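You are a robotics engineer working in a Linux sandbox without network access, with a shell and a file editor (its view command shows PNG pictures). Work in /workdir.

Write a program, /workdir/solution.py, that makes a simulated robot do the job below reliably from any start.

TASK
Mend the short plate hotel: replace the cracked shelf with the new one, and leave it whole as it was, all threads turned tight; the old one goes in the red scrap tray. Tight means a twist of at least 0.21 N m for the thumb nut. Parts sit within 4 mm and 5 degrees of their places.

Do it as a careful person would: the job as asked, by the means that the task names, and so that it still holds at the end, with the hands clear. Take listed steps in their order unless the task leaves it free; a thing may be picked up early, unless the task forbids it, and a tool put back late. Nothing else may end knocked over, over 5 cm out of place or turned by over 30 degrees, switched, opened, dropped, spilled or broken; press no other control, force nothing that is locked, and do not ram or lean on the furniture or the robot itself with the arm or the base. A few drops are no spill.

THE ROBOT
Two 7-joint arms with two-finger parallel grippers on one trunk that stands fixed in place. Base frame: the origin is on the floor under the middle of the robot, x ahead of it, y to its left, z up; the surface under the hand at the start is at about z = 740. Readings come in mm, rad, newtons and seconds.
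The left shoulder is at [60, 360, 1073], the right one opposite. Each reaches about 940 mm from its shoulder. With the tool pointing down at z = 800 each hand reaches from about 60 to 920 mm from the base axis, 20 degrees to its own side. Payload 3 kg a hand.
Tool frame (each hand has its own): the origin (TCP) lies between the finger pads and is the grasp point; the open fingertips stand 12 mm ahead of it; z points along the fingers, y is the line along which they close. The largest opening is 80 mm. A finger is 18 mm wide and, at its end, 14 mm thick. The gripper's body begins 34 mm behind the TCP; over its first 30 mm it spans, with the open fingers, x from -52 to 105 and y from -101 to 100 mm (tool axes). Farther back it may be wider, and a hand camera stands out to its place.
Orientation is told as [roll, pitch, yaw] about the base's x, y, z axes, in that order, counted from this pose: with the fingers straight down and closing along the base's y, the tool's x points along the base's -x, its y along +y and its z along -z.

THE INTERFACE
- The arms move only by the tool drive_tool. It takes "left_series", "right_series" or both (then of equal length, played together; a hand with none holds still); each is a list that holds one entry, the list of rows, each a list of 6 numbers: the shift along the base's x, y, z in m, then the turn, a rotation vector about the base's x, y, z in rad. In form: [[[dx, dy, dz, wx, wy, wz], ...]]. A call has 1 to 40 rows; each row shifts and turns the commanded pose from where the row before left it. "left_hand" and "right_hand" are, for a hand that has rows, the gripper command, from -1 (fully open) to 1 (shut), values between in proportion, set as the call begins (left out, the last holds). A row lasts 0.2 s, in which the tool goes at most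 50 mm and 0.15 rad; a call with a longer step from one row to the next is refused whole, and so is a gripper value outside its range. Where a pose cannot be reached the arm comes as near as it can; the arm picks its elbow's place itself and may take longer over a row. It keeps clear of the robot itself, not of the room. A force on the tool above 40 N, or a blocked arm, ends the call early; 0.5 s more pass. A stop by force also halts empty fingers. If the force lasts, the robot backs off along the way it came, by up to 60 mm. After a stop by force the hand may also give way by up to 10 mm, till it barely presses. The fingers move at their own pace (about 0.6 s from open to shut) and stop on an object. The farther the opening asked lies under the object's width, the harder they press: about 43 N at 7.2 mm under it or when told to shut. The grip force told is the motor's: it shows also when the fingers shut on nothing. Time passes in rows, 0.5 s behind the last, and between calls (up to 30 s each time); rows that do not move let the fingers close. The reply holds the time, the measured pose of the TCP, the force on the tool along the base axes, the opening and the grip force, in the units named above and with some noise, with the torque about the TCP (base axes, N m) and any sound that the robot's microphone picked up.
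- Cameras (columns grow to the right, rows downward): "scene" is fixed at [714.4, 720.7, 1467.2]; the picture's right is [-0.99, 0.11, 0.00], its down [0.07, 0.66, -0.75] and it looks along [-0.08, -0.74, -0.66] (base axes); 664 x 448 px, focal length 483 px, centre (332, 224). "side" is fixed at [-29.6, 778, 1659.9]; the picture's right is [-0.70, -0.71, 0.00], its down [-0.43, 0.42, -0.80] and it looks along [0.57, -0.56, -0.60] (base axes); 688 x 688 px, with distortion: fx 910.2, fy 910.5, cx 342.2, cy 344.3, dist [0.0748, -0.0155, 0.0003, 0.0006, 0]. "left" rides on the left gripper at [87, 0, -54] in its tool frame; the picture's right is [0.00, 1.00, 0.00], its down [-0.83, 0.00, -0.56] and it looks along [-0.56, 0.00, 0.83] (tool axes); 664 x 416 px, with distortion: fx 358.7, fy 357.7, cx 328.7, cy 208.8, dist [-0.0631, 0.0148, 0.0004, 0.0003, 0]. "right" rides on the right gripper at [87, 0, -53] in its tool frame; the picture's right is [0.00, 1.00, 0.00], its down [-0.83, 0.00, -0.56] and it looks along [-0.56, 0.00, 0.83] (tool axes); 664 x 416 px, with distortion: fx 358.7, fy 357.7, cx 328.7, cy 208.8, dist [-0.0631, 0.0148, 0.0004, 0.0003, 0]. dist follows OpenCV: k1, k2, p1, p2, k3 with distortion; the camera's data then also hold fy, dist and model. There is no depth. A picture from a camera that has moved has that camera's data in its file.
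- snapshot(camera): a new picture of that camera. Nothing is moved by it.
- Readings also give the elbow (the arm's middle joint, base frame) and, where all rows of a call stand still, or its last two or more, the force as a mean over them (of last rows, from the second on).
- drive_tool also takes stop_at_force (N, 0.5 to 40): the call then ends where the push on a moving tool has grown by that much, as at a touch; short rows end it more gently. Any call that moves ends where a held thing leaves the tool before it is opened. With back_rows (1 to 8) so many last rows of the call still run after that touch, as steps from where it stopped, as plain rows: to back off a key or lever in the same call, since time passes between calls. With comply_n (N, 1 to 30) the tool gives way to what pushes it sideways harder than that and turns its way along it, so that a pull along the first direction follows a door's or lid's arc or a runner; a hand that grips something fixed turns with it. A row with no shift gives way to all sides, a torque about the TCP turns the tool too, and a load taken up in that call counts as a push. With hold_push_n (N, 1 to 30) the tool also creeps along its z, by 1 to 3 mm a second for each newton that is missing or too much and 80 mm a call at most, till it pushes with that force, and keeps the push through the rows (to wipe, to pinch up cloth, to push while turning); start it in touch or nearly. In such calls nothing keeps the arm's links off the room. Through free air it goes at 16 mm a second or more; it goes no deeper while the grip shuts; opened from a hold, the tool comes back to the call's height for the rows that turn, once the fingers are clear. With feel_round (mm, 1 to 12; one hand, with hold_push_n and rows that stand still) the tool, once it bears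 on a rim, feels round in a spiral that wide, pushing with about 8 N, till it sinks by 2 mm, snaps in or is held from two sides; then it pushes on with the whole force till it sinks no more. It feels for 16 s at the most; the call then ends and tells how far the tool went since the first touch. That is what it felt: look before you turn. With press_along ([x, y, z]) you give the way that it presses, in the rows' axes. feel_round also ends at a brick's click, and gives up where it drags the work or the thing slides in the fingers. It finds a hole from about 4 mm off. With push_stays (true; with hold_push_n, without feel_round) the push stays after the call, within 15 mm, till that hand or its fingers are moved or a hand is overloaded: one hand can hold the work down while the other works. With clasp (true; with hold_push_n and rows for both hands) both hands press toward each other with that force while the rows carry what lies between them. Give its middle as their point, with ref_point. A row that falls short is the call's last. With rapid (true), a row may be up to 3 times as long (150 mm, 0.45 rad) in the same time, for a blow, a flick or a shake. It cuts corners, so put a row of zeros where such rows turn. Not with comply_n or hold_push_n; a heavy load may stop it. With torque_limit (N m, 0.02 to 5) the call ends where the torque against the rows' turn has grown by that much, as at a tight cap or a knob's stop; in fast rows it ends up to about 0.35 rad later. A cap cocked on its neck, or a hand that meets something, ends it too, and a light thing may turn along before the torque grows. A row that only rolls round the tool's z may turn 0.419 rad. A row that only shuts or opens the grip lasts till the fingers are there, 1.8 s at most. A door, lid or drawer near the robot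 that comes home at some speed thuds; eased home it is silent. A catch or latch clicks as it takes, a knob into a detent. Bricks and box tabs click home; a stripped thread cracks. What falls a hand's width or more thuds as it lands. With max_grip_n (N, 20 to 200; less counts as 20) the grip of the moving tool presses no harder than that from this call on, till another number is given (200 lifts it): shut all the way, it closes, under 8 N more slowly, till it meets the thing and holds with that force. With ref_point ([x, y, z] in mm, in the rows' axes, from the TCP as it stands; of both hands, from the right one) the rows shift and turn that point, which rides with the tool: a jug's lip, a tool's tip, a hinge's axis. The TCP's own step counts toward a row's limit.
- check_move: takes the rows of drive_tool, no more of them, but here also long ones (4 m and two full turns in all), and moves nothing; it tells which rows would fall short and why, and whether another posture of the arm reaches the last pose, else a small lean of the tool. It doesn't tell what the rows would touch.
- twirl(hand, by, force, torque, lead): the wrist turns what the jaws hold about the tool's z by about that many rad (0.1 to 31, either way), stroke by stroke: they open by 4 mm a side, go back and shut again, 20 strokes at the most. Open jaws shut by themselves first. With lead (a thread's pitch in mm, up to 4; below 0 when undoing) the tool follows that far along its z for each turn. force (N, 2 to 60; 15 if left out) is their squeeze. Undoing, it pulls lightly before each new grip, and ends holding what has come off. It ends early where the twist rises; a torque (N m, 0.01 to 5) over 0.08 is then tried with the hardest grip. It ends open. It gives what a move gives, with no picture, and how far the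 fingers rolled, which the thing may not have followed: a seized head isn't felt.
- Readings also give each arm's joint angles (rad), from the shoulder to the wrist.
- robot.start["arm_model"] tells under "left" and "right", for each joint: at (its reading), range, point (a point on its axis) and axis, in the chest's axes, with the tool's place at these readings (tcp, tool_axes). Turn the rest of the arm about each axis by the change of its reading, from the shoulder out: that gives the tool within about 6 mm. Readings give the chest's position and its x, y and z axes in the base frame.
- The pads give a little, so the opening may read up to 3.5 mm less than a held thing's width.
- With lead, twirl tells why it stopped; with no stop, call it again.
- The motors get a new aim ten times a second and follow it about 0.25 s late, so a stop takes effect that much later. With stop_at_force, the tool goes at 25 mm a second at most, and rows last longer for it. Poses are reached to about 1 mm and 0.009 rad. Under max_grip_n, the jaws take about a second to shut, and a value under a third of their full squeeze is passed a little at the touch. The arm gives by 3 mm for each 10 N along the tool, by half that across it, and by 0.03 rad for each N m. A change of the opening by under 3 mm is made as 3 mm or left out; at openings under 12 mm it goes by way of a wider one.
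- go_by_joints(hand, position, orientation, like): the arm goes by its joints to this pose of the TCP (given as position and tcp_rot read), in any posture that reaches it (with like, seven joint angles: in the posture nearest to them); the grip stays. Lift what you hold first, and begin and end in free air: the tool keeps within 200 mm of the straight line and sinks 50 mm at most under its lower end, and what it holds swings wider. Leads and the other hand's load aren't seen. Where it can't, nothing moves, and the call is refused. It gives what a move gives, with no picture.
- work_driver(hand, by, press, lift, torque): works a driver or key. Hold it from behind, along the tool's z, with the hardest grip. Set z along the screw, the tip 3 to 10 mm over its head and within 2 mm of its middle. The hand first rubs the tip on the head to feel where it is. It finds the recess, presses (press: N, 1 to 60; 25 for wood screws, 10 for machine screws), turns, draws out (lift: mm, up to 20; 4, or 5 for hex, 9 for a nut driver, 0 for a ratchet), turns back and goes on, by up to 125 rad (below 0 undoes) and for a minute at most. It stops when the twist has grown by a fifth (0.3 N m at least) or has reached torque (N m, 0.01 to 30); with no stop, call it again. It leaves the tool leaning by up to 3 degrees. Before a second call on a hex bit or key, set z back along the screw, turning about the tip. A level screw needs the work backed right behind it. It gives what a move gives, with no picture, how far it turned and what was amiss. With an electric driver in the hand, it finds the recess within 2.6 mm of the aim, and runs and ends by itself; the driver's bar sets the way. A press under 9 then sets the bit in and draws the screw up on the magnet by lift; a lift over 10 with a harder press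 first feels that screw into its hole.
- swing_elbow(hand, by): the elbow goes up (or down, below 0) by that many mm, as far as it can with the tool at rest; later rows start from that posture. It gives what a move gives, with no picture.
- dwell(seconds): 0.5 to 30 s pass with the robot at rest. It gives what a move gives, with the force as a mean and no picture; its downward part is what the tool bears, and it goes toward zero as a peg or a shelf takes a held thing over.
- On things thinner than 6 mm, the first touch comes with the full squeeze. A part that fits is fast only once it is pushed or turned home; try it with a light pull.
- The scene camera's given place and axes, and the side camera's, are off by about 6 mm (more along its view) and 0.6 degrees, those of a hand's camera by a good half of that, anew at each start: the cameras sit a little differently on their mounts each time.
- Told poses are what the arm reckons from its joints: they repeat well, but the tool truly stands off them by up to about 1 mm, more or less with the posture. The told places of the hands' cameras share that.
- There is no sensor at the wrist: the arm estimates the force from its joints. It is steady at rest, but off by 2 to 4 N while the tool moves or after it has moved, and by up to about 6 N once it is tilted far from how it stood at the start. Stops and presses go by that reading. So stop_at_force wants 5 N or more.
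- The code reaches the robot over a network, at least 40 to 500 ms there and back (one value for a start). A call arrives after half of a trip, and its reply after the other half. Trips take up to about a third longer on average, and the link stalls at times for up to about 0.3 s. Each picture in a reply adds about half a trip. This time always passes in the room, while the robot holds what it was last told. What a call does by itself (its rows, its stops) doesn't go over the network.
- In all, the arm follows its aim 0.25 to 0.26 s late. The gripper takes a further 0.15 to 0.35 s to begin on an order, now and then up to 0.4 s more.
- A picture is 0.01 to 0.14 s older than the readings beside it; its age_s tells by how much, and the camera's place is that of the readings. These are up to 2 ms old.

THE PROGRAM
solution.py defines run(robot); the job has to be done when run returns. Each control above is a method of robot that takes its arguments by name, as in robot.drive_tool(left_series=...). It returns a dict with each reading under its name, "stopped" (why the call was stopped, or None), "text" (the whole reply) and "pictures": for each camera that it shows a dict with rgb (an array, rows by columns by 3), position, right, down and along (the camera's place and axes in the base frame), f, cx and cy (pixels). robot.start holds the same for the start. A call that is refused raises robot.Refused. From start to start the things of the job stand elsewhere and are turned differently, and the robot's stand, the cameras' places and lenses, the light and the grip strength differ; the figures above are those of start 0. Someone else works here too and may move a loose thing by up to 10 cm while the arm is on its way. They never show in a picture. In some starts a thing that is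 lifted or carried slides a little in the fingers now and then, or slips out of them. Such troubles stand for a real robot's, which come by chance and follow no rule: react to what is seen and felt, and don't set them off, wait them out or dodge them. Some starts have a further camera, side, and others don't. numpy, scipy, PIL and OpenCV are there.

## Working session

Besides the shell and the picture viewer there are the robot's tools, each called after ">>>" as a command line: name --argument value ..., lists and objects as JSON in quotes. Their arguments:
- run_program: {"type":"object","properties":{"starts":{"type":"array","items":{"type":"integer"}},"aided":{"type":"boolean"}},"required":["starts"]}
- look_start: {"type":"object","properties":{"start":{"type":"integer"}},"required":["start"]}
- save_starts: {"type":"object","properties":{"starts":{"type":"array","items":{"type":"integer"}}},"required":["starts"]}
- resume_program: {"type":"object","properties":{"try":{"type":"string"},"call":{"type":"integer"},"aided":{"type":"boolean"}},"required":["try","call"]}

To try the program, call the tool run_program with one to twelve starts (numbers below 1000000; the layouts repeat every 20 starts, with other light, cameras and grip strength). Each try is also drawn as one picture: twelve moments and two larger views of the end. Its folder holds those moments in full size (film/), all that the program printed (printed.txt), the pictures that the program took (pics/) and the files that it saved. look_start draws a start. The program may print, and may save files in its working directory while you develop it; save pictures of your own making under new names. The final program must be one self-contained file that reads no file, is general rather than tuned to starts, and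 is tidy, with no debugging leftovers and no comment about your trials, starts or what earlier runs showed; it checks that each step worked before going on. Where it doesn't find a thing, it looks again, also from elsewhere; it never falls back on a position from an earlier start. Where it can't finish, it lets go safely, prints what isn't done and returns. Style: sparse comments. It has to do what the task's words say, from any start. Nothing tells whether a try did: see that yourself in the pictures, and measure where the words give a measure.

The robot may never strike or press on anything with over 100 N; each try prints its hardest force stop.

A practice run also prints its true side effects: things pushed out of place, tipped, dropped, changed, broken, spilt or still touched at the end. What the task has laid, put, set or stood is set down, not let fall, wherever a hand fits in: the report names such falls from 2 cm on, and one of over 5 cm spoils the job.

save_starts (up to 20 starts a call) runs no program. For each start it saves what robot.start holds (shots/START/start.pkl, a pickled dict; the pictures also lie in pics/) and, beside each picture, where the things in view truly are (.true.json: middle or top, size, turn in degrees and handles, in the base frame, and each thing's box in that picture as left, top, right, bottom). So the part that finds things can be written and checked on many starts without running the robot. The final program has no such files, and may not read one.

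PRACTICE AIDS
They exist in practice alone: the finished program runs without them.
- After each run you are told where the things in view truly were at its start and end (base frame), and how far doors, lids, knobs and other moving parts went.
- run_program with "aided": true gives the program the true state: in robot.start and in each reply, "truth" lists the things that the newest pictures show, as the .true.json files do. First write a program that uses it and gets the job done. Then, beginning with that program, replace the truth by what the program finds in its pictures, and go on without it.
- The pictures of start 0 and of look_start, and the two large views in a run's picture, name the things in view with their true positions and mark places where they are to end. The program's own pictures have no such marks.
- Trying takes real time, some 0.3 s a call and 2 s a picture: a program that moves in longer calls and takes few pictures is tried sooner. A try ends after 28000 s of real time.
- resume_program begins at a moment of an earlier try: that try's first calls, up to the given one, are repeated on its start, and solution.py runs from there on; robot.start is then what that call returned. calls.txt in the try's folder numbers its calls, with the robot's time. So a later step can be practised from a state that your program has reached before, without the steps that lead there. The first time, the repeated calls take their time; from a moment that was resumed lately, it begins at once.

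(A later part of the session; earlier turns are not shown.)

```bash
cd /workdir && cat vis.py && cat dev.py
```

```text
"""Mends the short plate hotel: nut off, top shelf aside, cracked shelf to scrap, new shelf on, all back."""
import functools
import itertools
import math
from operator import itemgetter

import cv2
import numpy as np
from scipy.optimize import least_squares
from scipy.spatial.transform import Rotation

# Lengths are in mm. A shelf's frame lies under the middle of its hub, x toward the fork, z up.
TABLE_Z = 740.0
HUB, HUB_H = 18.0, 35.0
HOLE_X, HOLE_Y = 10.25, 7.25
NECK_H = 14.0
FORK_X0, FORK_X1, FORK_Y = 46.0, 186.0, 51.0
RIM, RIM_H = 5.0, 13.0
BAR_X, GAP_Y, FLOOR_H = 66.0, 24.0, 8.0
SHELF_MIDDLE = np.array([84.0, 0.0, 0.0])
NUT_R, NUT_H, NUT_BORE, COLLAR_R, COLLAR_H = 15.8, 19.0, 4.1, 10.5, 5.0
KNOB_HALF = (NUT_H - COLLAR_H) / 2
TOP_SHELF_Z = TABLE_Z + 20.0 + 3 * HUB_H
NUT_SEAT_Z = TOP_SHELF_Z + HUB_H
STUD_TOP_Z, THREAD_LENGTH = NUT_SEAT_Z + 14.5, 7.5
PITCH = 1.25
TRAY_SIZE, TRAY_H, TRAY_FLOOR = (250.0, 150.0), 30.0, 4.0
UP = np.array([0.0, 0.0, 1.0])
PALE, TEAL = 0, 1
UPRIGHT, ON_SIDE, ON_HEAD = range(3)


# ---------------------------------------------------------------- geometry

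def rot(vector):
    return Rotation.from_rotvec(vector).as_matrix()


def rotvec(matrix):
    return Rotation.from_matrix(matrix).as_rotvec()


def frame(position=(0, 0, 0), rotation=np.eye(3)):
    pose = np.eye(4)
    pose[:3, :3], pose[:3, 3] = rotation, position
    return pose


def flat(position, heading=0.0):
    return frame(position, rot(UP * heading))


def inverse(pose):
    return np.linalg.inv(pose)


def apply(pose, points):
    return np.asarray(points, float) @ pose[:3, :3].T + pose[:3, 3]


def nudge(pose, step):
    return pose @ frame(step[:3], rot(step[3:]))


def shifted(pose, offset):
    return frame(offset) @ pose


def difference(pose, other):
    relative = inverse(pose) @ other
    return np.r_[relative[:3, 3], rotvec(relative[:3, :3])]


def heading_of(pose):
    return math.atan2(pose[1, 0], pose[0, 0])


def tilt_of(pose):
    return math.acos(np.clip(pose[2, 2], -1, 1))


def levelled(pose, z):
    return flat((pose[0, 3], pose[1, 3], z), heading_of(pose))


def wrap(angle):
    return (angle + math.pi) % math.tau - math.pi


def at_height(pose, z):
    return frame((pose[0, 3], pose[1, 3], z), pose[:3, :3])


def distance(pose, other):
    return np.linalg.norm(pose[:3, 3] - other[:3, 3])


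def patch(low, high, spacing=6.0):
    xs, ys = (np.linspace(a, b, int((b - a) / spacing) + 2) for a, b in zip(low, high))
    return np.array([(x, y, 0.0) for x in xs for y in ys])


def skin(boxes, spacing):
    """Points all over the faces of the boxes, each (low corner, high corner)."""
    points = []
    for low, high in boxes:
        grid = np.array(list(itertools.product(*(np.linspace(a, b, int((b - a) / spacing) + 2)
                                                 for a, b in zip(low, high)))))
        points.append(grid[(np.isclose(grid, low) | np.isclose(grid, high)).any(1)])
    return np.vstack(points)


def clearance(points, boxes):
    """How near the points come to the boxes, each (pose, low corner, high corner)."""
    least = math.inf
    for pose, low, high in boxes:
        local = apply(inverse(pose), points)
        least = min(least, np.square(local - np.clip(local, low, high)).sum(1).min())
    return math.sqrt(least)


def hidden(eye, points, boxes):
    """Which points the boxes hide from the eye."""
    blocked = np.zeros(len(points), bool)
    for pose, low, high in boxes:
        back = inverse(pose)
        local = apply(back, points)
        rays = apply(back, eye) - local
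        rays[np.abs(rays) < 1e-9] = 1e-9
        a, b = (np.add(low, 0.05) - local) / rays, (np.add(high, -0.05) - local) / rays
        enter, leave = np.minimum(a, b).max(1), np.maximum(a, b).min(1)
        blocked |= (enter < leave) & (leave > 0) & (enter < 1)
    return blocked


# ---------------------------------------------------------------- pictures

def sample(image, pixels):
    grid = pixels.reshape(len(pixels), -1, 2).astype(np.float32)
    values = cv2.remap(image, grid[..., 0], grid[..., 1], cv2.INTER_LINEAR, borderMode=cv2.BORDER_REPLICATE)
    return values.reshape(pixels.shape[:-1] + image.shape[2:])


def blur(image, sigma):
    return cv2.GaussianBlur(image, (0, 0), sigma)


class View:
    """A picture with its camera. Colours are kept as log ratios, which shading hardly changes."""

    def __init__(self, picture, mount=np.eye(4), boxes=()):
        self.rgb = np.asarray(picture["rgb"])
        self.size = np.array(self.rgb.shape[1::-1])
        self.focal = np.array([picture["f"], picture.get("fy", picture["f"])])
        self.centre = np.array([picture["cx"], picture["cy"]]) - 0.5
        self.dist = np.array(picture.get("dist", np.zeros(5)), float)
        axes = np.array([picture["right"], picture["down"], picture["along"]], float).T
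        self.told = frame(picture["position"], rot(rotvec(axes)))
        self.pose = self.told @ mount
        self.boxes = list(boxes)
        red, green, blue = cv2.split(np.log(blur(self.rgb.astype(np.float32), 0.7) + 10))
        self.light = (red + green + blue) / 3
        self.warm = red - blue
        self.teal = (green + blue) / 2 - red
        self.features = np.dstack([self.light + 0.5 * self.warm, self.teal])

    @property
    def eye(self):
        return self.pose[:3, 3]

    def project(self, points):
        local = (points - self.eye) @ self.pose[:3, :3]
        depth = np.maximum(local[..., 2], 1e-3)
        x, y = np.clip(local[..., 0] / depth, -3, 3), np.clip(local[..., 1] / depth, -3, 3)
        k1, k2, p1, p2, k3 = self.dist
        r2 = np.minimum(x * x + y * y, 1.6)
        gain = 1 + r2 * (k1 + r2 * (k2 + r2 * k3))
        u = x * gain + 2 * p1 * x * y + p2 * (r2 + 2 * x * x)
        v = y * gain + p1 * (r2 + 2 * y * y) + 2 * p2 * x * y
        return np.stack([u, v], -1) * self.focal + self.centre

    def on_level(self, pixels, z):
        plain = (np.asarray(pixels, float).reshape(-1, 1, 2) - self.centre) / self.focal
        plain = cv2.undistortPoints(plain, np.eye(3), self.dist).reshape(-1, 2)
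        rays = np.c_[plain, np.ones(len(plain))] @ self.pose[:3, :3].T
        return self.eye + rays * ((z - self.eye[2]) / np.minimum(rays[:, 2], -0.05))[:, None]

    def shows(self, points, boxes=(), margin=3):
        pixels = self.project(points)
        inside = ((pixels > margin) & (pixels < self.size - 1 - margin)).all(-1)
        return inside & ~hidden(self.eye, points, self.boxes + list(boxes))

    def blobs(self, mask, least):
        mask = cv2.morphologyEx(mask.astype(np.uint8), cv2.MORPH_OPEN, np.ones((3, 3), np.uint8))
        contours = cv2.findContours(mask, cv2.RETR_EXTERNAL, cv2.CHAIN_APPROX_NONE)[0]
        hulls = [cv2.convexHull(c).reshape(-1, 2) for c in contours if cv2.contourArea(c) >= least]
        return sorted(hulls, key=cv2.contourArea, reverse=True)


class Plan:
    """A view's picture laid out on a level plane around a point."""
    CELL = 2.0

    def __init__(self, view, z, around, half=400):
        self.corner = np.array(around[:2], float) - half
        steps = np.arange(0, 2 * half, self.CELL)
        x, y = np.meshgrid(self.corner[0] + steps, self.corner[1] + steps)
        self.points = np.dstack([x, y, np.full_like(x, z)])
        self.pixels = view.project(self.points)
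        self.seen = view.shows(self.points.reshape(-1, 3)).reshape(x.shape)

    def cells(self, points):
        return (points[..., :2] - self.corner) / self.CELL


# ---------------------------------------------------------------- fitting known shapes to edges

def shelf_outline():
    inner, lip = FORK_Y - RIM, FORK_X1 - RIM
    chains = [
        (HUB_H, 2.0, [(HUB, HUB), (-HUB, HUB), (-HUB, -HUB), (HUB, -HUB), (HUB, HUB)]),
        (HUB_H, 1.5, [(HOLE_X, HOLE_Y), (HOLE_X, -HOLE_Y), (-HOLE_X, -HOLE_Y), (-HOLE_X, HOLE_Y), (HOLE_X, HOLE_Y)]),
        (FLOOR_H, 4.0, [(lip, -GAP_Y), (BAR_X, -GAP_Y), (BAR_X, GAP_Y), (lip, GAP_Y)]),
        (RIM_H, 6.0, [(lip, -GAP_Y), (lip, -inner), (FORK_X0 + RIM, -inner), (FORK_X0 + RIM, inner),
                      (lip, inner), (lip, GAP_Y)]),
        (RIM_H, 3.5, [(FORK_X1, GAP_Y), (FORK_X1, FORK_Y), (FORK_X0, FORK_Y), (FORK_X0, HUB)]),
        (RIM_H, 3.5, [(FORK_X0, -HUB), (FORK_X0, -FORK_Y), (FORK_X1, -FORK_Y), (FORK_X1, -GAP_Y)]),
        (NECK_H, 3.0, [(FORK_X0, HUB), (HUB, HUB)]),
        (NECK_H, 3.0, [(HUB, -HUB), (FORK_X0, -HUB)]),
    ]
    rows = []
    for z, spacing, corners in chains:
        for a, b in zip(corners, corners[1:]):
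            a, b = np.array([*a, z]), np.array([*b, z])
            length = np.linalg.norm(b - a)
            way = (b - a) / length
            for s in np.linspace(1.5, length - 1.5, int((length - 3) / spacing) + 1):
                rows.append([*(a + way * s), *np.cross(way, UP), PALE])
    return np.array(rows)


# A shape gives rows of (point, direction across the edge toward its weaker side, feature) and its solid boxes.
SHELF_EDGES = shelf_outline()
SHELF_BOXES = [((-HUB, -HUB, 0), (HUB, HUB, HUB_H)), ((HUB, -HUB, 0), (FORK_X0, HUB, NECK_H)),
               ((FORK_X0, -FORK_Y, 0), (FORK_X0 + RIM, FORK_Y, RIM_H)),
               ((FORK_X0, FORK_Y - RIM, 0), (FORK_X1, FORK_Y, RIM_H)),
               ((FORK_X0, -FORK_Y, 0), (FORK_X1, RIM - FORK_Y, RIM_H))]
SHELF_BULK = SHELF_BOXES[:2] + [((FORK_X0, -FORK_Y, 0), (FORK_X1, FORK_Y, RIM_H))]
NUT_BULK = [((-NUT_R, -NUT_R, 0), (NUT_R, NUT_R, NUT_H))]


def shelf_shape(eye):
    return SHELF_EDGES, SHELF_BOXES


def hub_shape(eye):
    return SHELF_EDGES[SHELF_EDGES[:, 2] == HUB_H], SHELF_BOXES


def nut_shape(eye):
    rows = []
    for i, angle in enumerate(np.linspace(0, math.tau, 60, endpoint=False)):
        out = np.array([math.cos(angle), math.sin(angle), 0.0])
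        facing = out @ (eye - out * NUT_R) / np.linalg.norm(eye)
        if facing < 0.02:
            rows.append([*(out * NUT_R + UP * NUT_H), *out, TEAL])
        else:
            rows.append([*(out * NUT_R + UP * COLLAR_H), *out, TEAL])
            if facing > 0.15:
                rows.append([*(out * NUT_R + UP * NUT_H), *out, PALE])
        if i % 3 == 0:
            rows.append([*(out * NUT_BORE + UP * NUT_H), *-out, PALE])
    return np.array(rows), []


def hotel_shape(eye):
    nut = nut_shape(eye - UP * HUB_H)[0]
    nut[:, 2] += HUB_H
    cover = (np.eye(4), (-NUT_R, -NUT_R, HUB_H + COLLAR_H), (NUT_R, NUT_R, HUB_H + NUT_H))
    return np.vstack([SHELF_EDGES[~hidden(eye, SHELF_EDGES[:, :3], [cover])], nut]), SHELF_BOXES


def visible_edges(view, shape, pose):
    edges, boxes = shape(apply(inverse(pose), view.eye))
    edges = edges[view.shows(apply(pose, edges[:, :3]), [(pose, *box) for box in boxes])]
    points, outward = edges[:, :3], edges[:, 3:6]
    pixels = view.project(apply(pose, points))
    along = view.project(apply(pose, points + 0.3 * np.cross(UP, outward))) - pixels
    normals = along[:, ::-1] * (1, -1) / (np.linalg.norm(along, axis=1, keepdims=True) + 1e-9)
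    normals *= np.sign(((view.project(apply(pose, points + 0.3 * outward)) - pixels) * normals).sum(1))[:, None]
    return points, pixels, normals, edges[:, 6] == TEAL


def edge_hits(view, pixels, normals, teal, reach):
    """Offset along each normal to the likeliest falling edge, and that edge's weight."""
    offsets = np.arange(-reach - 1.5, reach + 1.6, 0.5)
    aside = (normals[:, ::-1] * (1, -1))[:, None, None] * np.array([-2, 0, 2])[:, None]
    grid = pixels[:, None, None] + normals[:, None, None] * offsets[:, None, None] + aside
    values = sample(view.features, grid).mean(2)
    profile = np.where(teal[:, None], values[..., TEAL], values[..., PALE])
    fall = profile[:, :-4] - profile[:, 4:]
    before, middle, after, offsets = fall[:, :-2], fall[:, 1:-1], fall[:, 2:], offsets[3:-3]
    merit = np.sqrt(np.maximum(middle, 0)) * np.exp(-0.5 * (offsets / reach) ** 2)
    merit *= (middle >= before) & (middle > after)
    best = np.arange(len(merit)), merit.argmax(1)
    a, b, c = before[best], middle[best], after[best]
    offset = offsets[best[1]] + np.clip(0.25 * (a - c) / np.minimum(a - 2 * b + c, -1e-6), -0.3, 0.3)
    return offset, np.clip((b - 0.015) / 0.04, 0, 1) * (merit[best] > 0)


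def refine(view, shape, pose, guess, spread):
    """Pulls the pose onto the edges. Returns it with the share and the number of edge points that match."""
    steps = np.diag([0.05] * 3 + [0.0005] * 3)
    for reach in (5, 4, 3, 2.5, 2, 2):
        points, pixels, normals, teal = visible_edges(view, shape, pose)
        if len(points) < 25:
            return pose, 0.0, 0.0
        offset, weight = edge_hits(view, pixels, normals, teal, reach)
        slope = np.array([((view.project(apply(nudge(pose, s), points)) - pixels) * normals).sum(1) / s.sum()
                          for s in steps]).T
        prior, drift, step = 1 / np.square(spread), difference(guess, pose), np.zeros(6)
        for scale in (reach, reach / 2, reach / 4):
            robust = weight / (1 + ((offset - slope @ step) / scale) ** 2)
            step = np.linalg.solve(slope.T * robust @ slope + np.diag(prior), slope.T @ (robust * offset) - prior * drift)
        pose = nudge(pose, step)
    matched = (weight * np.exp(-0.5 * ((offset - slope @ step) / 0.9) ** 2)).sum()
    return pose, matched / len(points), matched


def fit(view, shape, guess, spread, tries=2500, keep=5):
    """The best pose within about the spread (3 shifts, 3 turns, in the thing's axes) and its share of matches."""
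    points, _, normals, teal = (part[::2] for part in visible_edges(view, shape, guess))
    if len(points) < 12:
        return guess, 0.0
    steps = np.random.default_rng(0).uniform(-1.5, 1.5, (tries, 6)) * spread
    steps[0] = 0
    soft = blur(view.features, 2.0)

    def contrast(batch):
        pixels = view.project(apply(guess, points @ rot(batch[:, 3:]).transpose(0, 2, 1) + batch[:, None, :3]))
        fall = sample(soft, pixels - 3 * normals) - sample(soft, pixels + 3 * normals)
        return np.tanh(np.where(teal, fall[..., TEAL], fall[..., PALE]) / 0.12).mean(1)

    score = np.concatenate([contrast(steps[first:first + 200]) for first in range(0, tries, 200)])
    seeds = [0, *np.argsort(-score)[:keep]]
    results = [refine(view, shape, nudge(guess, steps[i]), guess, spread) for i in seeds]
    return max(results, key=lambda result: result[1] * result[2])[:2]


def calibrate(sightings):
    """From (told camera pose, thing in the camera's frame): the camera's true seat and the thing's pose."""
    start = sightings[0][0] @ sightings[0][1]
    hub_top = frame(UP * HUB_H)

    def residuals(x):
        mount, thing = nudge(np.eye(4), x[:6]), nudge(start, x[6:])
        errors = [difference(thing @ hub_top, told @ mount @ seen @ hub_top) / ([0.4] * 3 + [0.005] * 3)
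                  for told, seen in sightings]
        return np.concatenate([*errors, x[:6] / ([3.0] * 3 + [0.006] * 3)])

    result = least_squares(residuals, np.zeros(12), x_scale=([1.0] * 3 + [0.01] * 3) * 2, loss="soft_l1")
    return nudge(np.eye(4), result.x[:6]), nudge(start, result.x[6:]), np.abs(result.fun[:-6]).max()


# ---------------------------------------------------------------- finding things

ON_TABLE = np.array([4.0, 4.0, 3.0, 0.01, 0.01, 0.05])
PROPPED = np.array([10.0, 10.0, 12.0, 0.22, 0.14, 0.07])


def teal_mask(view):
    """Glare washes the colour out, so a pale patch is cut at half its own strength."""
    excess = view.teal - np.median(view.teal)
    return excess > np.clip(cv2.dilate(excess, np.ones((15, 15))) / 2, 0.14, 0.3)


def teal_spots(view, z, leeway=1.6):
    """Places where a teal blob would have the nut's size if its middle stood at that height."""
    spots = []
    for hull in view.blobs(teal_mask(view), 30):
        moments = cv2.moments(hull)
        spot = view.on_level(np.array([moments["m10"], moments["m01"]]) / moments["m00"], z)[0]
        depth = (spot - view.eye) @ view.pose[:3, 2]
        if 1 / leeway < cv2.minEnclosingCircle(hull)[1] * depth / view.focal[0] / NUT_R / 1.1 < leeway:
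            spots.append(spot)
    return spots


def nut_likeness(view, seen, middle, axis):
    """How well the teal and the dark bore fit a nut with its knob's middle there and its top along the axis."""
    across = np.linalg.svd(axis[None])[2][1:]
    angles = np.linspace(0, math.tau, 32, endpoint=False)
    ring = np.c_[np.cos(angles), np.sin(angles)] @ across
    facing = (view.eye - middle) @ axis
    solids = [(NUT_R, (-KNOB_HALF, KNOB_HALF), 1)]
    if facing < -KNOB_HALF:
        solids.append((COLLAR_R, (-KNOB_HALF, -KNOB_HALF - COLLAR_H), 0))
    drawn = np.zeros(seen.shape, np.uint8)
    for radius, ends, teal in solids:
        pixels = view.project(np.vstack([middle + ring * radius + axis * end for end in ends]))
        cv2.fillConvexPoly(drawn, cv2.convexHull(np.rint(pixels * 16).astype(np.int32)), teal, shift=4)
    u, v = np.maximum(view.project(middle).astype(int) - 45, 0)
    drawn, seen = drawn[v:v + 90, u:u + 90] > 0, seen[v:v + 90, u:u + 90]
    face = middle + axis * (KNOB_HALF if facing > 0 else -KNOB_HALF - COLLAR_H)
    bore, around = (sample(view.light, view.project(face + ring * radius)) for radius in (2, 8))
    return (drawn & seen).sum() / max((drawn | seen).sum(), 1) + np.clip(np.median(around) - bore.mean(), 0, 0.8) / 8


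def find_nuts(first, second):
    """From two views, the likeliest first: how the nut lies, and a level pose under it with x toward its top."""
    lies = [(UPRIGHT, UP, NUT_H - KNOB_HALF), (ON_HEAD, -UP, KNOB_HALF)]
    lies += [(ON_SIDE, rot(UP * heading) @ (math.cos(rise), 0, math.sin(rise)), NUT_R)
             for heading in np.arange(0, math.tau, 0.1) for rise in (0, 0.73)]
    masks = [teal_mask(first), teal_mask(second)]
    found = []
    for a, b in itertools.product(*(teal_spots(view, TABLE_Z + 60, 2.2) for view in (first, second))):
        rays = np.array([a - first.eye, second.eye - b]).T
        s, t = np.linalg.lstsq(rays, second.eye - first.eye, rcond=None)[0]
        ends = first.eye + s * rays[:, 0], second.eye - t * rays[:, 1]
        middle = np.mean(ends, 0)
        if np.linalg.norm(ends[0] - ends[1]) > 10 or not TABLE_Z - 5 < middle[2] < STUD_TOP_Z + 25:
            continue
        for lie, axis, height in lies:
            score = np.mean([nut_likeness(*seen, axis) for seen in zip((first, second), masks, ends)])
            found.append((score, lie, flat(middle - UP * height, math.atan2(axis[1], axis[0]))))
    return [(lie, pose) for score, lie, pose in sorted(found, key=itemgetter(0), reverse=True) if score > 0.48]


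def find_hotel(view):
    """The top shelf's pose, with the share of matches. The leaflet's drawn nuts have no shelf under them."""
    best = None, 0.0
    soft = blur(view.features[..., PALE], 1.5)
    for spot in teal_spots(view, NUT_SEAT_Z + 12):
        guesses = [flat((spot[0], spot[1], TOP_SHELF_Z), h) for h in np.arange(0, math.tau, 0.04)]
        scores = []
        for guess in guesses:
            _, pixels, normals, _ = visible_edges(view, shelf_shape, guess)
            scores.append(len(pixels) and np.tanh((sample(soft, pixels - 2 * normals) -
                                                   sample(soft, pixels + 2 * normals)) / 0.12).sum())
        found = fit(view, hotel_shape, guesses[int(np.argmax(scores))], np.array([5, 5, 6, 0.015, 0.015, 0.06]), 1000, 3)
        if found[1] > best[1]:
            best = found
    return best


def find_shelves(view, around, z=TABLE_Z):
    """The poses of the shelves that lie at that height, flat or propped up on something."""
    plan = Plan(view, z + 11, around)
    image = blur(sample(view.features[..., PALE], plan.pixels), 1.0)
    slopes = [cv2.Sobel(image, cv2.CV_32F, *order, scale=0.25) for order in ((1, 0), (0, 1))]
    gain = plan.seen / np.sqrt(slopes[0] ** 2 + slopes[1] ** 2 + 0.06 ** 2)
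    slopes = [(slope * gain).astype(np.float32) for slope in slopes]
    edges = SHELF_EDGES[SHELF_EDGES[:, 2] < HUB_H]
    score, headings, half = np.zeros_like(image), np.zeros_like(image), 60
    for heading in np.arange(0, math.tau, math.radians(4)):
        turn = rot(UP * heading)
        cells = np.rint((edges[:, :3] - SHELF_MIDDLE) @ turn.T / plan.CELL).astype(int) + half
        total = 0
        for slope, outward in zip(slopes, (edges[:, 3:6] @ turn.T).T):
            kernel = np.zeros((2 * half + 1, 2 * half + 1), np.float32)
            np.add.at(kernel, (cells[:, 1], cells[:, 0]), -outward / len(edges))
            total = total + cv2.filter2D(slope, -1, kernel, borderType=cv2.BORDER_CONSTANT)
        headings[total > score] = heading
        score = np.maximum(score, total)
    found = []
    for _ in range(6):
        _, peak, _, (column, row) = cv2.minMaxLoc(score)
        if peak < 0.12:
            break
        guess = flat((*plan.points[row, column, :2], z), headings[row, column]) @ frame(-SHELF_MIDDLE)
        pose, share = fit(view, shelf_shape, guess, ON_TABLE, 600, 2)
        if share < 0.7:
            propped = fit(view, shelf_shape, shifted(guess, UP * 14), PROPPED, 30000, 12)
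            pose, share = propped if propped[1] > share + 0.08 else (pose, share)
        cv2.circle(score, (column, row), 40 if share > 0.8 else 15, 0, -1)
        if share > 0.55 and view.shows(apply(pose, SHELF_EDGES[:, :3])).mean() > 0.4:
            found.append((pose, share))
    middles = [pose @ frame(SHELF_MIDDLE) for pose, _ in found]
    return [pose for (pose, share), middle in zip(found, middles) if -25 < pose[2, 3] - z < 50 and
            not any(better > share and distance(middle, other) < 80 for (_, better), other in zip(found, middles))]


def warmth(view, points):
    points = points[view.shows(points)]
    return np.median(sample(view.warm, view.project(points))) if len(points) else np.nan


def is_yellowed(view, pose):
    deck = np.vstack([patch((70, y), (175, y + 12)) for y in (-40, 28)]) + UP * FLOOR_H
    return warmth(view, apply(pose, deck)) > np.median(view.warm) + 0.24


def find_tray(view):
    """The pose of the tray's floor, x along its length."""
    for hull in view.blobs(-view.teal > np.median(-view.teal) + 0.4, 600)[:2]:
        outlines = [view.on_level(hull, TABLE_Z + h)[:, :2].astype(np.float32) for h in (4, TRAY_H)]
        area, common = cv2.intersectConvexConvex(*map(cv2.convexHull, outlines))
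        if area <= 0:
            continue
        middle, sides, angle = cv2.minAreaRect(common)
        if np.abs(np.subtract(sorted(sides, reverse=True), TRAY_SIZE)).max() < 14:
            return flat((*middle, TABLE_Z + TRAY_FLOOR), math.radians(angle + 90 * (sides[0] < sides[1])))
    return None


class Room:
    """How far each place on the table is from anything but bare, seen table."""

    def __init__(self, view, around, without=()):
        self.plan = plan = Plan(view, TABLE_Z, around, 500)
        soft = blur(view.features, 1.6)
        slope = np.hypot(*(cv2.Sobel(soft, cv2.CV_32F, *order, scale=0.125) for order in ((1, 0), (0, 1)))).max(2)
        tint = np.abs(soft[..., TEAL] - np.median(view.teal))
        bare = (plan.seen & (sample(slope, plan.pixels) < 0.018) & (sample(tint, plan.pixels) < 0.25)).astype(np.uint8)
        for points in without:
            shadow = np.vstack([points, view.on_level(view.project(points + UP * HUB_H), TABLE_Z)])
            hull = cv2.convexHull(np.rint(plan.cells(shadow)).astype(np.int32))
            cv2.fillConvexPoly(bare, hull, 1)
            cv2.polylines(bare, [hull], True, 1, 10)
        _, labels, stats, _ = cv2.connectedComponentsWithStats(1 - bare)
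        bare[(stats[:, cv2.CC_STAT_AREA] < 12)[labels]] = 1
        self.free = cv2.distanceTransform(np.pad(bare, 1), cv2.DIST_L2, 5)[1:-1, 1:-1] * plan.CELL

    def clutter(self, points, margin=15.0):
        return float(np.maximum(1 - sample(self.free, self.plan.cells(points)) / margin, 0).mean())


# ---- development logging (not part of the final program)
np.set_printoptions(precision=1, suppress=True, linewidth=200)
def _p(pose):
    if pose is None: return 'None'
    return f"{pose[:3,3]} h{math.degrees(heading_of(pose)):.1f} t{math.degrees(tilt_of(pose)):.1f}"
_T = {}; _J = []
_call = Arm.call
def _logged(self, control, **a):
    try:
        return _call(self, control, **a)
    finally:
        r = self.reply
        ex = [l.replace('(right hand)','').replace('the force on the tool','F')[:70] for l in r['text'].split('\n') if not l.startswith(('left', 'right', 'chest', 'head', 'time_s', 'taken', 'strokes', 'stops so far'))]
        if control != 'snapshot':
            _J.append(dict(side=self.side, control=control, a=a, q=self.read('joint angles'), pose=self.pose.tolist(), elbow=self.read('elbow'), t=r['time_s']))
            print(f"    {self.side[0]} {r['time_s']:.0f} {control[:5]} {self.pose[:3,3]} y{yaw_of(self.pose):.2f} F{self.read('wrist_force')} M{self.read('moment')[2]:.2f} w{self.width} q{self.read('joint angles')[0]:.1f},{self.read('joint angles')[2]:.1f},{self.read('joint angles')[6]:.2f} e{self.read('elbow')[1]:.0f}",
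                  ' '.join(f'{k[-5:]}={v if isinstance(v, list) else round(v, 2)}' for k, v in a.items() if 'series' not in k and k != 'hand'), ex or '')
        elif ex: print('    snap', ex)
Arm.call = _logged
def _trace(cls, name, show=None):
    f = getattr(cls, name)
    def g(self, *a, **k):
        if not show: print('>', name, *[getattr(x, 'name', getattr(x, 'side', '')) for x in a])
        r = f(self, *a, **k)
        try:
            if show and show(self, r, *a) is not None: print('  =', name, show(self, r, *a))
        except Exception as e: print('  logger', e)
        return r
    setattr(cls, name, g)
for _n in 'find_hotel find take carry leave relocate unstack remove_nut remove_top scrap fit_shelf start_nut tighten let_go tip_nut park check_scrap'.split(): _trace(Job, _n)
_trace(Part, 'match', lambda s, r, v, g, *a: None if len(a) == 2 and a[1] == 800 else f"{s.name} {_p(r[0])} share {r[1]:.2f} moved {difference(g, r[0])[:3]}")
_trace(Job, 'choose_spot', lambda s, r, p, *a: f"{p.name} {(inverse(s.hotel) @ r)[:2,3]} hotel {_p(s.hotel)} mount {s.right.mount[:3,3]}")
_trace(Job, 'find_tray', lambda s, r: _p(s.tray))
_trace(Job, 'candidates', lambda s, r, *a: [_p(x) for x in r])
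_trace(Job, 'best_grip', lambda s, r, *a: r and f"{r[0].side} {r[1].tool[:3,3]} yaw {r[1].yaw:.2f} lean {r[1].lean} open {r[1].opening}")
_trace(Job, 'route', lambda s, r, *a: ' '.join(f'{s.by_hotel(x)[0]:.0f},{s.by_hotel(x)[1]:.0f},{x[2,3]-740:.0f},{math.degrees(heading_of(x)):.0f}' for x in r))
_trace(Job, 'held_twist', lambda s, r: f'{r:.2f}')
_trace(Job, 'find_near', lambda s, r, p, h: f'{r} lie {p.lie} {_p(p.pose)}')

class _Robot:
    def __init__(self, robot): self._r = robot
    def __getattr__(self, n): return getattr(self._r, n)
    def snapshot(self, **a):
        r = self._r.snapshot(**a)
        for t in r.get('truth', []):
            if 'centre' in t and t['name'] != 'leaflet':
                key = (t['name'], tuple(np.round(np.array(t['centre']) / 2)), t['tilt'] // 2)
                if key not in _T: _T[key] = 1; print('      T', t['name'], t['centre'], t['yaw'], t['tilt'])
        return r
_print = print
_lines = []
def print(*a):
    line = ' '.join(map(str, a)); _lines.append(line)
    import sys, traceback
    if line.startswith(('Trying', 'Letting')) and sys.exc_info()[0] not in (None, Trouble): _lines.append(traceback.format_exc()); line = 'BUG ' + line
    if not line.startswith((" ", ">")) and "dropped" not in line: _print(line[:200])
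def run(robot):
    try:
        Job(_Robot(robot)).run()
    except Exception:
        import traceback
        _lines.append(traceback.format_exc()); _print('CRASH', traceback.format_exc()[-300:])
    finally:
        import json; json.dump(_J, open('joints.json', 'w'))
        open('log.txt', 'w').write('\n'.join(_lines) + '\n')
_trace(Job, 'measure_load', lambda s, r, arm: f"slid {difference(inverse(arm.load.grip.tool), arm.load.held) * [1,1,1,57.3,57.3,57.3]}")
```

```bash
cd /workdir && sed -n 305,665p job.py
```

```text
NEAR, IN_HAND = np.array([5, 5, 4, 0.015, 0.015, 0.05]), np.array([2.5, 2.5, 2.5, 0.03, 0.03, 0.03])


class Part:
    """A part, and where it may be parked: a ground to keep free, the best place and the bounds, by the hotel."""

    def __init__(self, name, shape, bulk, ground, liked, low, high):
        self.name, self.shape, self.bulk = name, shape, bulk
        self.ground, self.liked, self.places = ground, np.array([*liked, 0]), patch(low, high, 12)
        self.pose = self.spot = self.grip = self.held = None
        self.lie, self.bias, self.shows_in_hand, self.failed = UPRIGHT, np.zeros(3), False, []

    def middle(self, pose):
        return pose @ frame(SHELF_MIDDLE * (self.shape is shelf_shape))

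    def match(self, view, guess, spread, tries=2500):
        """The part's pose near the guess and the share of its edges that match; a hub in view has to match too."""
        if self.shape is nut_shape:
            spread = spread * (1, 1, 1, 1, 1, 0.01)
        pose, share = fit(view, self.shape, guess, spread, tries)
        if self.shape is shelf_shape and len(visible_edges(view, hub_shape, pose)[0]) > 40:
            share = min(share, 1.3 * refine(view, hub_shape, pose, pose, IN_HAND / 8)[1])
        return pose, share


# ---------------------------------------------------------------- the job

SHELF_PATCH = np.vstack([patch((-HUB, -HUB), (FORK_X0, HUB), 9), patch((FORK_X0, -FORK_Y), (FORK_X1, FORK_Y), 9)])
CARRY_Z, OVER_POST_Z, OVER_STUD_Z = TABLE_Z + 55, STUD_TOP_Z + 20, STUD_TOP_Z + 12
MIDDLE_SHELF_Z, NUT_START_Z = TOP_SHELF_Z - HUB_H, NUT_SEAT_Z + THREAD_LENGTH
# In the hotel's frame: the side wall beyond the tray, and the line behind which the leaflet may stand.
WALL_ALONG, LEAFLET_OUT = -420.0, -115.0
BASE_PLATE = (-35, -53, 0), (167, 53, 10)
TIGHT = 0.26


class Job:
    def __init__(self, robot):
        self.robot = robot
        self.left, self.right = Arm(robot, "left"), Arm(robot, "right")
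        self.fixed_cameras = [name for name in ("scene", "side") if name in robot.start["pictures"]]
        self.hotel = self.tray = None
        self.seats = {}
        by_hotel = np.vstack([SHELF_PATCH, patch((-80, -95), (-30, 95), 12)]), (-10, 180), (-60, 175), (20, 260)
        self.nut = Part("thumb nut", nut_shape, NUT_BULK, patch((-45, -20), (45, 20)), (-295, 112), (-300, 110), (60, 280))
        self.top = Part("top shelf", shelf_shape, SHELF_BULK, SHELF_PATCH, (-280, 245), (-296, 140), (-250, 265))
        self.cracked = Part("cracked shelf", shelf_shape, SHELF_BULK, *by_hotel)
        self.new = Part("new shelf", shelf_shape, SHELF_BULK, *by_hotel)
        self.shelves = [self.top, self.cracked, self.new]

    def run(self):
        steps = [
            ("find the hotel and the scrap tray", None, self.find_hotel),
            ("take the thumb nut off", self.nut, self.remove_nut),
            ("put the top shelf aside", self.top, self.remove_top),
            ("put the cracked shelf in the scrap tray", self.cracked, self.scrap),
            ("fit the new shelf", self.new, lambda: self.fit_shelf(self.new, LEANING, MIDDLE_SHELF_Z)),
            ("put the top shelf back", self.top, lambda: self.fit_shelf(self.top, LENGTHWISE, TOP_SHELF_Z)),
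            ("screw the thumb nut on tight", self.nut, self.refit_nut),
            ("see that the cracked shelf is still in the tray", self.cracked, self.check_scrap),
        ]
        for index, (name, part, step) in enumerate(steps):
            if not self.persist(name, part, step):
                print("Not done:", "; ".join(name for name, _, _ in steps[index:]))
                break
        else:
            print("The hotel is mended and the cracked shelf is in the scrap tray.")
        self.let_go()

    def persist(self, name, part, step, tries=8):
        """Whatever ends a step early, it is tried again with empty hands and after another look."""
        for attempt in range(tries):
            try:
                if attempt:
                    self.let_go()
                if attempt and part:
                    self.find(part)
                step()
                return True
            except Exception as trouble:
                print(f"Trying to {name}: {trouble}.")
        return False

    def let_go(self):
        """Sets down whatever is held, at its spot or else where it is, and takes both hands up."""
        def park(arm):
            if arm.load:
                arm.shift(UP * 8, stop_at_force=20)
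                arm.grip(0)
                self.bring(arm, arm.load.spot)

        def open_up(arm):
            if arm.load:
                arm.move(at_height(arm.pose, TABLE_Z + 14), stop_at_force=6)
                arm.release(arm.load.grip.opening)
            elif arm.width < 40 and arm.pose[2, 3] < CRUISE_Z - 30:
                arm.grip(46)

        for arm, action in itertools.product((self.left, self.right), (park, open_up, Arm.rise)):
            try:
                action(arm)
            except Exception as trouble:
                print(f"Letting go: {trouble}.")

    # ------------------------------------------------------------ places

    def place(self, along, out, z):
        """A pose by the hotel: along its forks from the post, and out toward the robot."""
        return at_height(self.hotel @ frame((along, out, 0)), z)

    def by_hotel(self, pose):
        return apply(inverse(self.hotel), pose[:3, 3])[:2]

    def on_post(self, part):
        return (part.pose is not None and np.linalg.norm(self.by_hotel(part.pose)) < 8
                and part.pose[2, 3] > CARRY_Z and part.lie == UPRIGHT)

    def is_parked(self, part):
        if part.spot is None or part.lie != UPRIGHT or tilt_of(part.pose) > 0.01:
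            return False
        turn = 0 if part is self.nut else wrap(heading_of(part.pose) - heading_of(part.spot))
        return distance(part.pose, part.spot) < 15 and abs(turn) < 0.15

    def is_scrapped(self):
        corners = apply(inverse(self.tray) @ self.cracked.pose, SHELF_PATCH)
        return (np.abs(corners).max(0) < (*np.divide(TRAY_SIZE, 2), 10)).all()

    def obstacles(self, but):
        """The hotel, the wall, the tray's sides and the other parts, as boxes."""
        table = self.place(0, 0, TABLE_Z)
        half = np.divide(TRAY_SIZE, 2)
        boxes = [(table, *BASE_PLATE),
                 (table, (-HOLE_X, -HOLE_Y, 0), (HOLE_X, HOLE_Y, STUD_TOP_Z - TABLE_Z)),
                 (table, (2 * WALL_ALONG, -999, 0), (WALL_ALONG, 999, 999))]
        boxes += [(table, low, np.add(high, UP * (MIDDLE_SHELF_Z - HUB_H - TABLE_Z))) for low, high in SHELF_BULK]
        for turn, (x, y) in zip(np.arange(4) * math.pi / 2, (half, half[::-1]) * 2):
            boxes.append((self.tray @ flat((0, 0, -TRAY_FLOOR), turn), (x - 4, -y, 0), (x, y, TRAY_H)))
        return boxes + [(part.pose, *box) for part in (self.nut, *self.shelves)
                        if part is not but and part.pose is not None for box in part.bulk]

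    def serves(self, arm, tool):
        """Whether the arm reaches there and stays clear of the other, waiting one."""
        palm, wrist = (self.by_hotel(tool @ frame(UP * -back))[0] for back in (0, 200))
        return arm.reaches(tool) and (palm < 220 if arm is self.right else min(palm, wrist) > -80)

    def make_way(self, arm):
        """Takes the other arm out of this one's way."""
        other, spot = (self.left, (560, 130)) if arm is self.right else (self.right, (-230, 20))
        waiting = self.place(*spot, SURVEY_Z) @ hand_pose((0, 0, 0), ALONG[0])
        if distance(other.pose, waiting) > 20:
            other.travel(waiting)

    def choose_spot(self, part, like=None):
        """Looks for bare table to put the part on."""
        like = like or part
        self.make_way(self.right)
        view = self.right.survey(self.place(-70, 190, 0)[:3, 3])
        own = [] if self.on_post(part) else [apply(part.pose, skin(part.bulk, 30))]
        room = Room(view, self.hotel[:3, 3], own)

        def cost(place):
            cramped = np.linalg.norm(apply(self.hotel, place)[:2] - self.right.shoulder) < NEAREST + 28
            clutter = room.clutter(apply(self.hotel, like.ground + place))
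            return 2000 * (clutter + cramped) + np.linalg.norm(place - like.liked)

        part.spot = self.place(*min([like.liked, *like.places], key=cost)[:2], TABLE_Z)
        return part.spot

    # ------------------------------------------------------------ looking

    def fixed_views(self):
        return [View(self.robot.snapshot(camera=name)["pictures"][name]) for name in self.fixed_cameras]

    def search_hotel(self):
        def views():
            yield self.right.look()
            yield from self.fixed_views()
            yield self.left.look()
            for point in ((700, -150), (520, -150), (700, -350)):
                yield self.right.survey(point)

        for view in views():
            pose, share = find_hotel(view)
            if share > 0.42:
                return pose
        raise Trouble("the hotel is not to be seen")

    def set_hotel(self, pose):
        self.hotel = levelled(pose, TOP_SHELF_Z)
        for arm in (self.left, self.right):
            arm.wall_y, arm.far_x = pose[1, 3] + WALL_ALONG, pose[0, 3] - LEAFLET_OUT
        for part, z in ((self.nut, NUT_SEAT_Z), (self.top, TOP_SHELF_Z), (self.cracked, MIDDLE_SHELF_Z)):
            part.pose = at_height(self.hotel, z)

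    def find_hotel(self):
        """Finds the hotel, and from three close views of it how the right hand's camera truly sits."""
        arm = self.right
        self.set_hotel(self.search_hotel())
        self.make_way(arm)
        rough, share = find_hotel(arm.survey(self.hotel[:3, 3] + (60, 0, 0)))
        if share < 0.42 or abs(rough[2, 3] - TOP_SHELF_Z) > 20:
            raise Trouble("the hotel is not where it seemed to be")
        sightings = []
        for tool in (hand_pose((0, 0, 100), ALONG[0]), hand_pose((0, 0, 100), -0.1),
                     hand_pose((-35, 0, 85), math.pi, FULL_LEAN)):
            arm.glide(levelled(rough, TOP_SHELF_Z) @ tool)
            view = arm.look()
            pose, share = fit(view, hotel_shape, rough, np.array([7, 7, 6, 0.015, 0.015, 0.02]), 6000)
            if share < 0.42:
                raise Trouble("the top shelf doesn't show clearly")
            sightings.append((view.told, inverse(view.pose) @ pose))
        mount, pose, misfit = calibrate(sightings)
        if misfit > 6 or abs(pose[2, 3] - TOP_SHELF_Z) > 6:
            raise Trouble("the views of the hotel don't agree")
        arm.mount = mount
        self.set_hotel(pose)
        self.find_tray()

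    def find_tray(self):
        self.make_way(self.right)
        for along, out in ((-200, -20), (-200, 90), (-120, 0), (-280, 0)):
            tray = find_tray(self.right.survey(self.place(along, out, 0)[:3, 3]))
            if tray is not None:
                turned = abs(wrap(heading_of(tray) - heading_of(self.hotel))) > math.pi / 2
                self.tray = tray @ flat((0, 0, 0), math.pi * turned)
                return
        raise Trouble("the scrap tray is not to be seen")

    def sight(self, arm, part, guess):
        """The part's pose in a close view, None if it isn't there. A level guess gives the height."""
        view, level = arm.look(), tilt_of(guess) < 0.01
        for spread, tries in ((NEAR, 2500), (NEAR * (3, 3, 1, 1, 1, 3), 12000)):
            pose, share = part.match(view, guess, spread * np.r_[1, 1, np.full(3, 1 if level else 2.5), 1], tries)
            if share > 0.5 and not level:
                return pose
            if share > 0.5 and abs(pose[2, 3] - guess[2, 3]) < 12 and tilt_of(pose) < 0.09:
                return levelled(pose, guess[2, 3])
        return None

    def resting(self, pose):
        """The pose, laid exactly on the table, the tray's floor or the hotel's base if it is that near."""
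        low, high = BASE_PLATE
        in_tray = (np.abs(apply(inverse(self.tray), pose[:3, 3])[:2]) < np.divide(TRAY_SIZE, 2)).all()
        on_base = (low[:2] < self.by_hotel(pose)).all() and (self.by_hotel(pose) < high[:2]).all()
        floor = TABLE_Z + TRAY_FLOOR * in_tray + high[2] * on_base
        return levelled(pose, floor) if tilt_of(pose) < 0.05 and pose[2, 3] < floor + 11 else pose

    def may_hold_nut(self, pose):
        """The leaflet shows nuts too, and there are teal things at the far end of the table."""
        along, out = self.by_hotel(pose)
        return along < 470 and (out > LEAFLET_OUT or abs(pose[2, 3] - TABLE_Z) < 6)

    def last_seen(self, part):
        """The middle of where the part was; for the new shelf at first, the table beyond the forks."""
        if part.pose is None:
            return self.place(330, 20, TABLE_Z)
        return part.middle(part.pose)

    def candidates(self, view, part):
        """Poses off the post that may be the part's, the nearest first. Like shelves are told apart by place."""
        near = self.last_seen(part)
        if part is self.nut:
            return sorted(map(frame, teal_spots(view, TABLE_Z + 12)), key=lambda pose: distance(pose, near))
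        rival = {self.top: self.new, self.new: self.top}.get(part)
        levels = [TABLE_Z] + [MIDDLE_SHELF_Z - 10] * int(abs(self.by_hotel(near)[1]) < 2 * FORK_Y)
        found = []
        for pose in itertools.chain(*(find_shelves(view, near[:3, 3], z) for z in levels)):
            middle = part.middle(pose)
            stacked = np.linalg.norm(self.by_hotel(pose)) < 14
            taken = rival and not self.on_post(rival) and distance(middle, self.last_seen(rival)) < distance(middle, near) / 2
            if is_yellowed(view, pose) == (part is self.cracked) and not stacked and not taken:
                found.append((distance(middle, near), self.resting(pose)))
        return [pose for _, pose in sorted(found, key=itemgetter(0))]

    def find_on_post(self, part):
        """A shelf that was let go on the post may be seated, or stuck higher up."""
        self.make_way(self.right)
        self.right.travel(self.place(0, 0, CRUISE_Z + 20) @ hand_pose((0, 0, 0), ALONG[0]), opening=80)
        seat = TOP_SHELF_Z if part is self.top else MIDDLE_SHELF_Z
        view = self.right.look()
        found = [part.match(view, at_height(self.hotel, z), NEAR) for z in np.arange(seat, STUD_TOP_Z, 9)]
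        pose, share = max(found, key=itemgetter(1))
        if share < 0.5 or np.linalg.norm(self.by_hotel(pose)) > 8 or pose[2, 3] < seat - 8:
            return False
        part.pose = levelled(pose, seat if pose[2, 3] < seat + 5 else pose[2, 3])
        return True

    def find_near(self, part, hint):
        arm = self.left if self.by_hotel(hint)[0] > 180 else self.right
        self.make_way(arm)
        if part is not self.nut:
            poses = self.candidates(arm.survey(hint[:3, 3]), part)
            part.pose = poses[0] if poses else part.pose
            return bool(poses)
        views = [arm.survey(hint[:3, 3] + offset, CRUISE_Z) for offset in ((0, -45, 0), (90, 45, 0))]
        for lie, pose in find_nuts(*views):
            if self.may_hold_nut(pose):
                part.lie, part.pose = lie, self.resting(pose)
                return True
        return False

    def find(self, part):
        """Looks where the part was, then ever farther off, above all where the other cameras see its like."""
        near = self.last_seen(part)

        def hints():
            yield near
            likes = [part.middle(pose) for view in self.fixed_views() for pose in self.candidates(view, part)[:2]]
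            grid = [self.place(along, out, TABLE_Z) for along in (0, -230, 230, 420) for out in (200, 0)]
            ranked = [(distance(pose, near) * weight, pose) for poses, weight in ((likes, 0.6), (grid, 1)) for pose in poses
                      if np.abs(self.by_hotel(pose) - (30, 50)).max() < 470]
            yield from (pose for _, pose in sorted(ranked, key=itemgetter(0)))

        by_post = part in self.shelves and part.pose is not None and np.linalg.norm(self.by_hotel(part.pose)) < 40
        if not (by_post and self.find_on_post(part) or any(self.find_near(part, hint) for hint in hints())):
            raise Trouble(f"the {part.name} is not to be seen")
        if distance(self.last_seen(part), near) > 15:
            part.failed.clear()

    def measure_load(self, arm):
        """Looks how the part sits in the fingers, where it may have slid."""
        part = arm.load
        if not part.shows_in_hand:
            return part.pose
        view, tool = arm.look(), shifted(arm.pose, part.bias)
        pose, share = part.match(view, tool @ part.held, IN_HAND)
        if share < 0.5:
            slides = [frame((0, 0, down), rot([0, turn, 0])) for down in (0, 6, 12) for turn in np.arange(-0.5, 0.55, 0.1)]
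            slid = max((part.match(view, tool @ slide @ part.held, IN_HAND, 800) for slide in slides), key=itemgetter(1))
            pose, share = slid if slid[1] > max(share + 0.1, 0.5) else (pose, share)
        if share < 0.35:
            raise Trouble(f"the {part.name} doesn't show in the fingers")
        part.held = inverse(tool) @ pose
        part.pose = arm.pose @ part.held
        return part.pose

    # ------------------------------------------------------------ planning

    def aim(self, arm, part, grip, goal):
        """The round nut may be put down at any heading: the hand takes the one it has room for."""
        if part is not self.nut:
            return goal
        if arm is self.left:
            return flat(goal[:3, 3], heading_of(part.pose))
        yaw = HOOKING_YAW if grip.lean < 0 else NUT_GRIP.yaw if grip.lean == 0 and part.lie == UPRIGHT else TIPPING_YAW
        return goal @ flat((0, 0, 0), yaw - grip.yaw)

    def best_grip(self, part, goal):
        """The arm and grip that leave the wrist and the hand room at both ends; None if there is none."""
        boxes, best = self.obstacles(part), (math.inf, None)
        choices = sorted(nut_grips(part.lie) if part is self.nut else SHELF_GRIPS, key=lambda grip: grip.cost)
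        for grip, arm in itertools.product(choices, (self.right, self.left)):
            ends = [part.pose @ grip.tool, self.aim(arm, part, grip, goal) @ grip.tool]
            wrist = min(min(1.9 - angle, angle + 3.3) for angle in map(arm.wrist_angle, ends))
            cost = (grip.cost + 2 * max(1 - wrist / 0.4, 0) + 2 * part.failed.count((arm, grip.yaw, grip.lean)) +
                    8 * (arm is self.left and part is self.nut))
            if wrist < 0 or cost > best[0] or not all(self.serves(arm, tool) for tool in ends):
                continue
            points = sweep(ends, (grip.opening, grip.width + 10))
            gap = clearance(points, boxes)
```

```bash
cd /workdir && cat exp6.py; cat summ.sh; cat ctx.sh; ls runs | tail -30; grep -n "twirl\|held_twist" runs/036_start48/log.txt | cut -c1-260 | tail -12
```

```text
@logged
def run(robot):
    J = Job(robot); arm = J.right
    J.persist('hotel', None, J.find_hotel)
    def yaw():
        r = robot._r.snapshot(camera='right')
        return [t['yaw'] for t in r['truth'] if t['name'] == 'thumb nut']
    tool = J.over_stud(NUT_SEAT_Z - 1)
    arm.travel(shifted(tool, UP * 45), opening=58); arm.move(tool, stop_at_force=10); arm.settle(tool)
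    arm.grip(0); out = [f'start {yaw()} {arm.read("moment")[2]:.2f}']
    for step, n in ((-0.2, 6), (0.1, 18)):
        for i in range(n):
            arm.move(arm.pose @ flat((0, 0, 0), step), may_stop=True); arm.drive([STILL] * 2)
            out.append(f'{math.degrees(yaw_of(arm.pose)):.0f}/{yaw()[0]:.0f}/{arm.read("moment")[2]:.2f}')
        print('hand/nut/M', *out); out = []
        arm.grip(48); print('open', arm.read("moment")[2], yaw()); arm.grip(0)
    arm.grip(48); arm.twirl(-5, force=25); arm.grip(48); print('undone', yaw())
    for i in range(3):
        s, r = arm.twirl(8, force=20, torque=0.3); print('twirl', s, r, yaw())
        if s: break
    for i in range(5): print('held', round(J.held_twist(), 2), yaw())
    arm.rise()
# usage: sh summ.sh 023
for d in runs/$1_start*; do python3 - $d <<'P'
import json,sys,re
d=sys.argv[1]; J=json.load(open(d+'/joints.json')); L=open(d+'/log.txt').read()
h=re.search(r'hotel \[ *([-\d.]+) +([-\d.]+)',L); wall=float(h[2])-427 if h else 0
R=[j for j in J if j['side']=='right']
print(d[5:],'post',h and (round(float(h[1])),round(float(h[2]))),'elbow gap',round(min(j['elbow'][1] for j in R)-wall),'max|q3|',round(max(abs(j['q'][2]) for j in R),1),'swings',sum(j['control']=='swing_elbow' for j in J),'joints',sum(j['control']=='go_by_joints' for j in J),'leant',L.count('leant'),'twist',re.findall(r'held_twist ([-\d.]+)',L))
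P
done
ctx () 
{ 
    n=$(grep -n "Trying" runs/$1/log.txt | sed -n "$2p" | cut -d: -f1);
    sed -n "$((n-$3)),$((n+$4))p" runs/$1/log.txt | sed -e "s/'right_hand': //; s/'left_hand': //; s/999999*//g; s/000000*//g" | cut -c1-${5:-170}
}
032_start0
032_start2
032_start3
032_start4
033_start0
033_start2
033_start3
033_start4
034_start0
034_start2
034_start3
034_start4
035_start40
035_start41
035_start42
035_start43
035_start44
035_start45
035_start46
035_start47
036_start48
036_start49
036_start50
036_start51
036_start52
036_start53
036_start54
036_start55
037_start44
037_start48
16:    r 102 twirl [ 574.8 -205.4  917.3] y-2.10 F[0.5, 1.9, -0.9] M-0.08 w48.6 q-0.5,0.8,-3.65 e-379 by=-31 lead=-1.25 force=25 ['fingers rolled: -16.755']
17:    r 166 twirl [ 574.9 -205.5  919.7] y-2.16 F[0.7, 2.5, -1.6] M0.03 w48.3 q-0.4,0.7,-3.65 e-369 by=-31 lead=-1.25 force=25 ['fingers rolled: -12.566']
18:    r 213 twirl [ 574.7 -204.8  925.9] y-1.99 F[1.4, 2.3, -2.2] M0.06 w31.5 q-0.9,1.2,-3.60 e-434 by=-31 lead=-1.25 force=25 ['fingers rolled: -9.599', 'stopped: it has come off its thread and is still held']
301:    r 602 twirl [ 575.  -205.1  919.2] y-2.10 F[2.0, 1.4, 0.0] M-0.02 w48.6 q1.3,-1.0,2.07 e-234 by=31.0 lead=1.25 force=20 orque=0.3 ['fingers rolled: 17.802']
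303:    r 669 twirl [ 575.  -205.3  916.2] y-2.11 F[2.2, 0.3, -0.3] M-0.08 w48.6 q1.3,-1.0,2.07 e-237 by=21.9 lead=1.25 force=20 orque=0.3 ['fingers rolled: 15.708']
305:    r 708 twirl [ 575.1 -205.   914.9] y-1.33 F[1.4, 1.0, -0.4] M-0.03 w48.6 q1.0,-0.8,1.39 e-265 by=6.19 lead=1.25 force=20 orque=0.3 ['fingers rolled: 2.566', 'stopped: the twist at the wrist rose to the torque asked for']
313:  = held_twist 0.30
```

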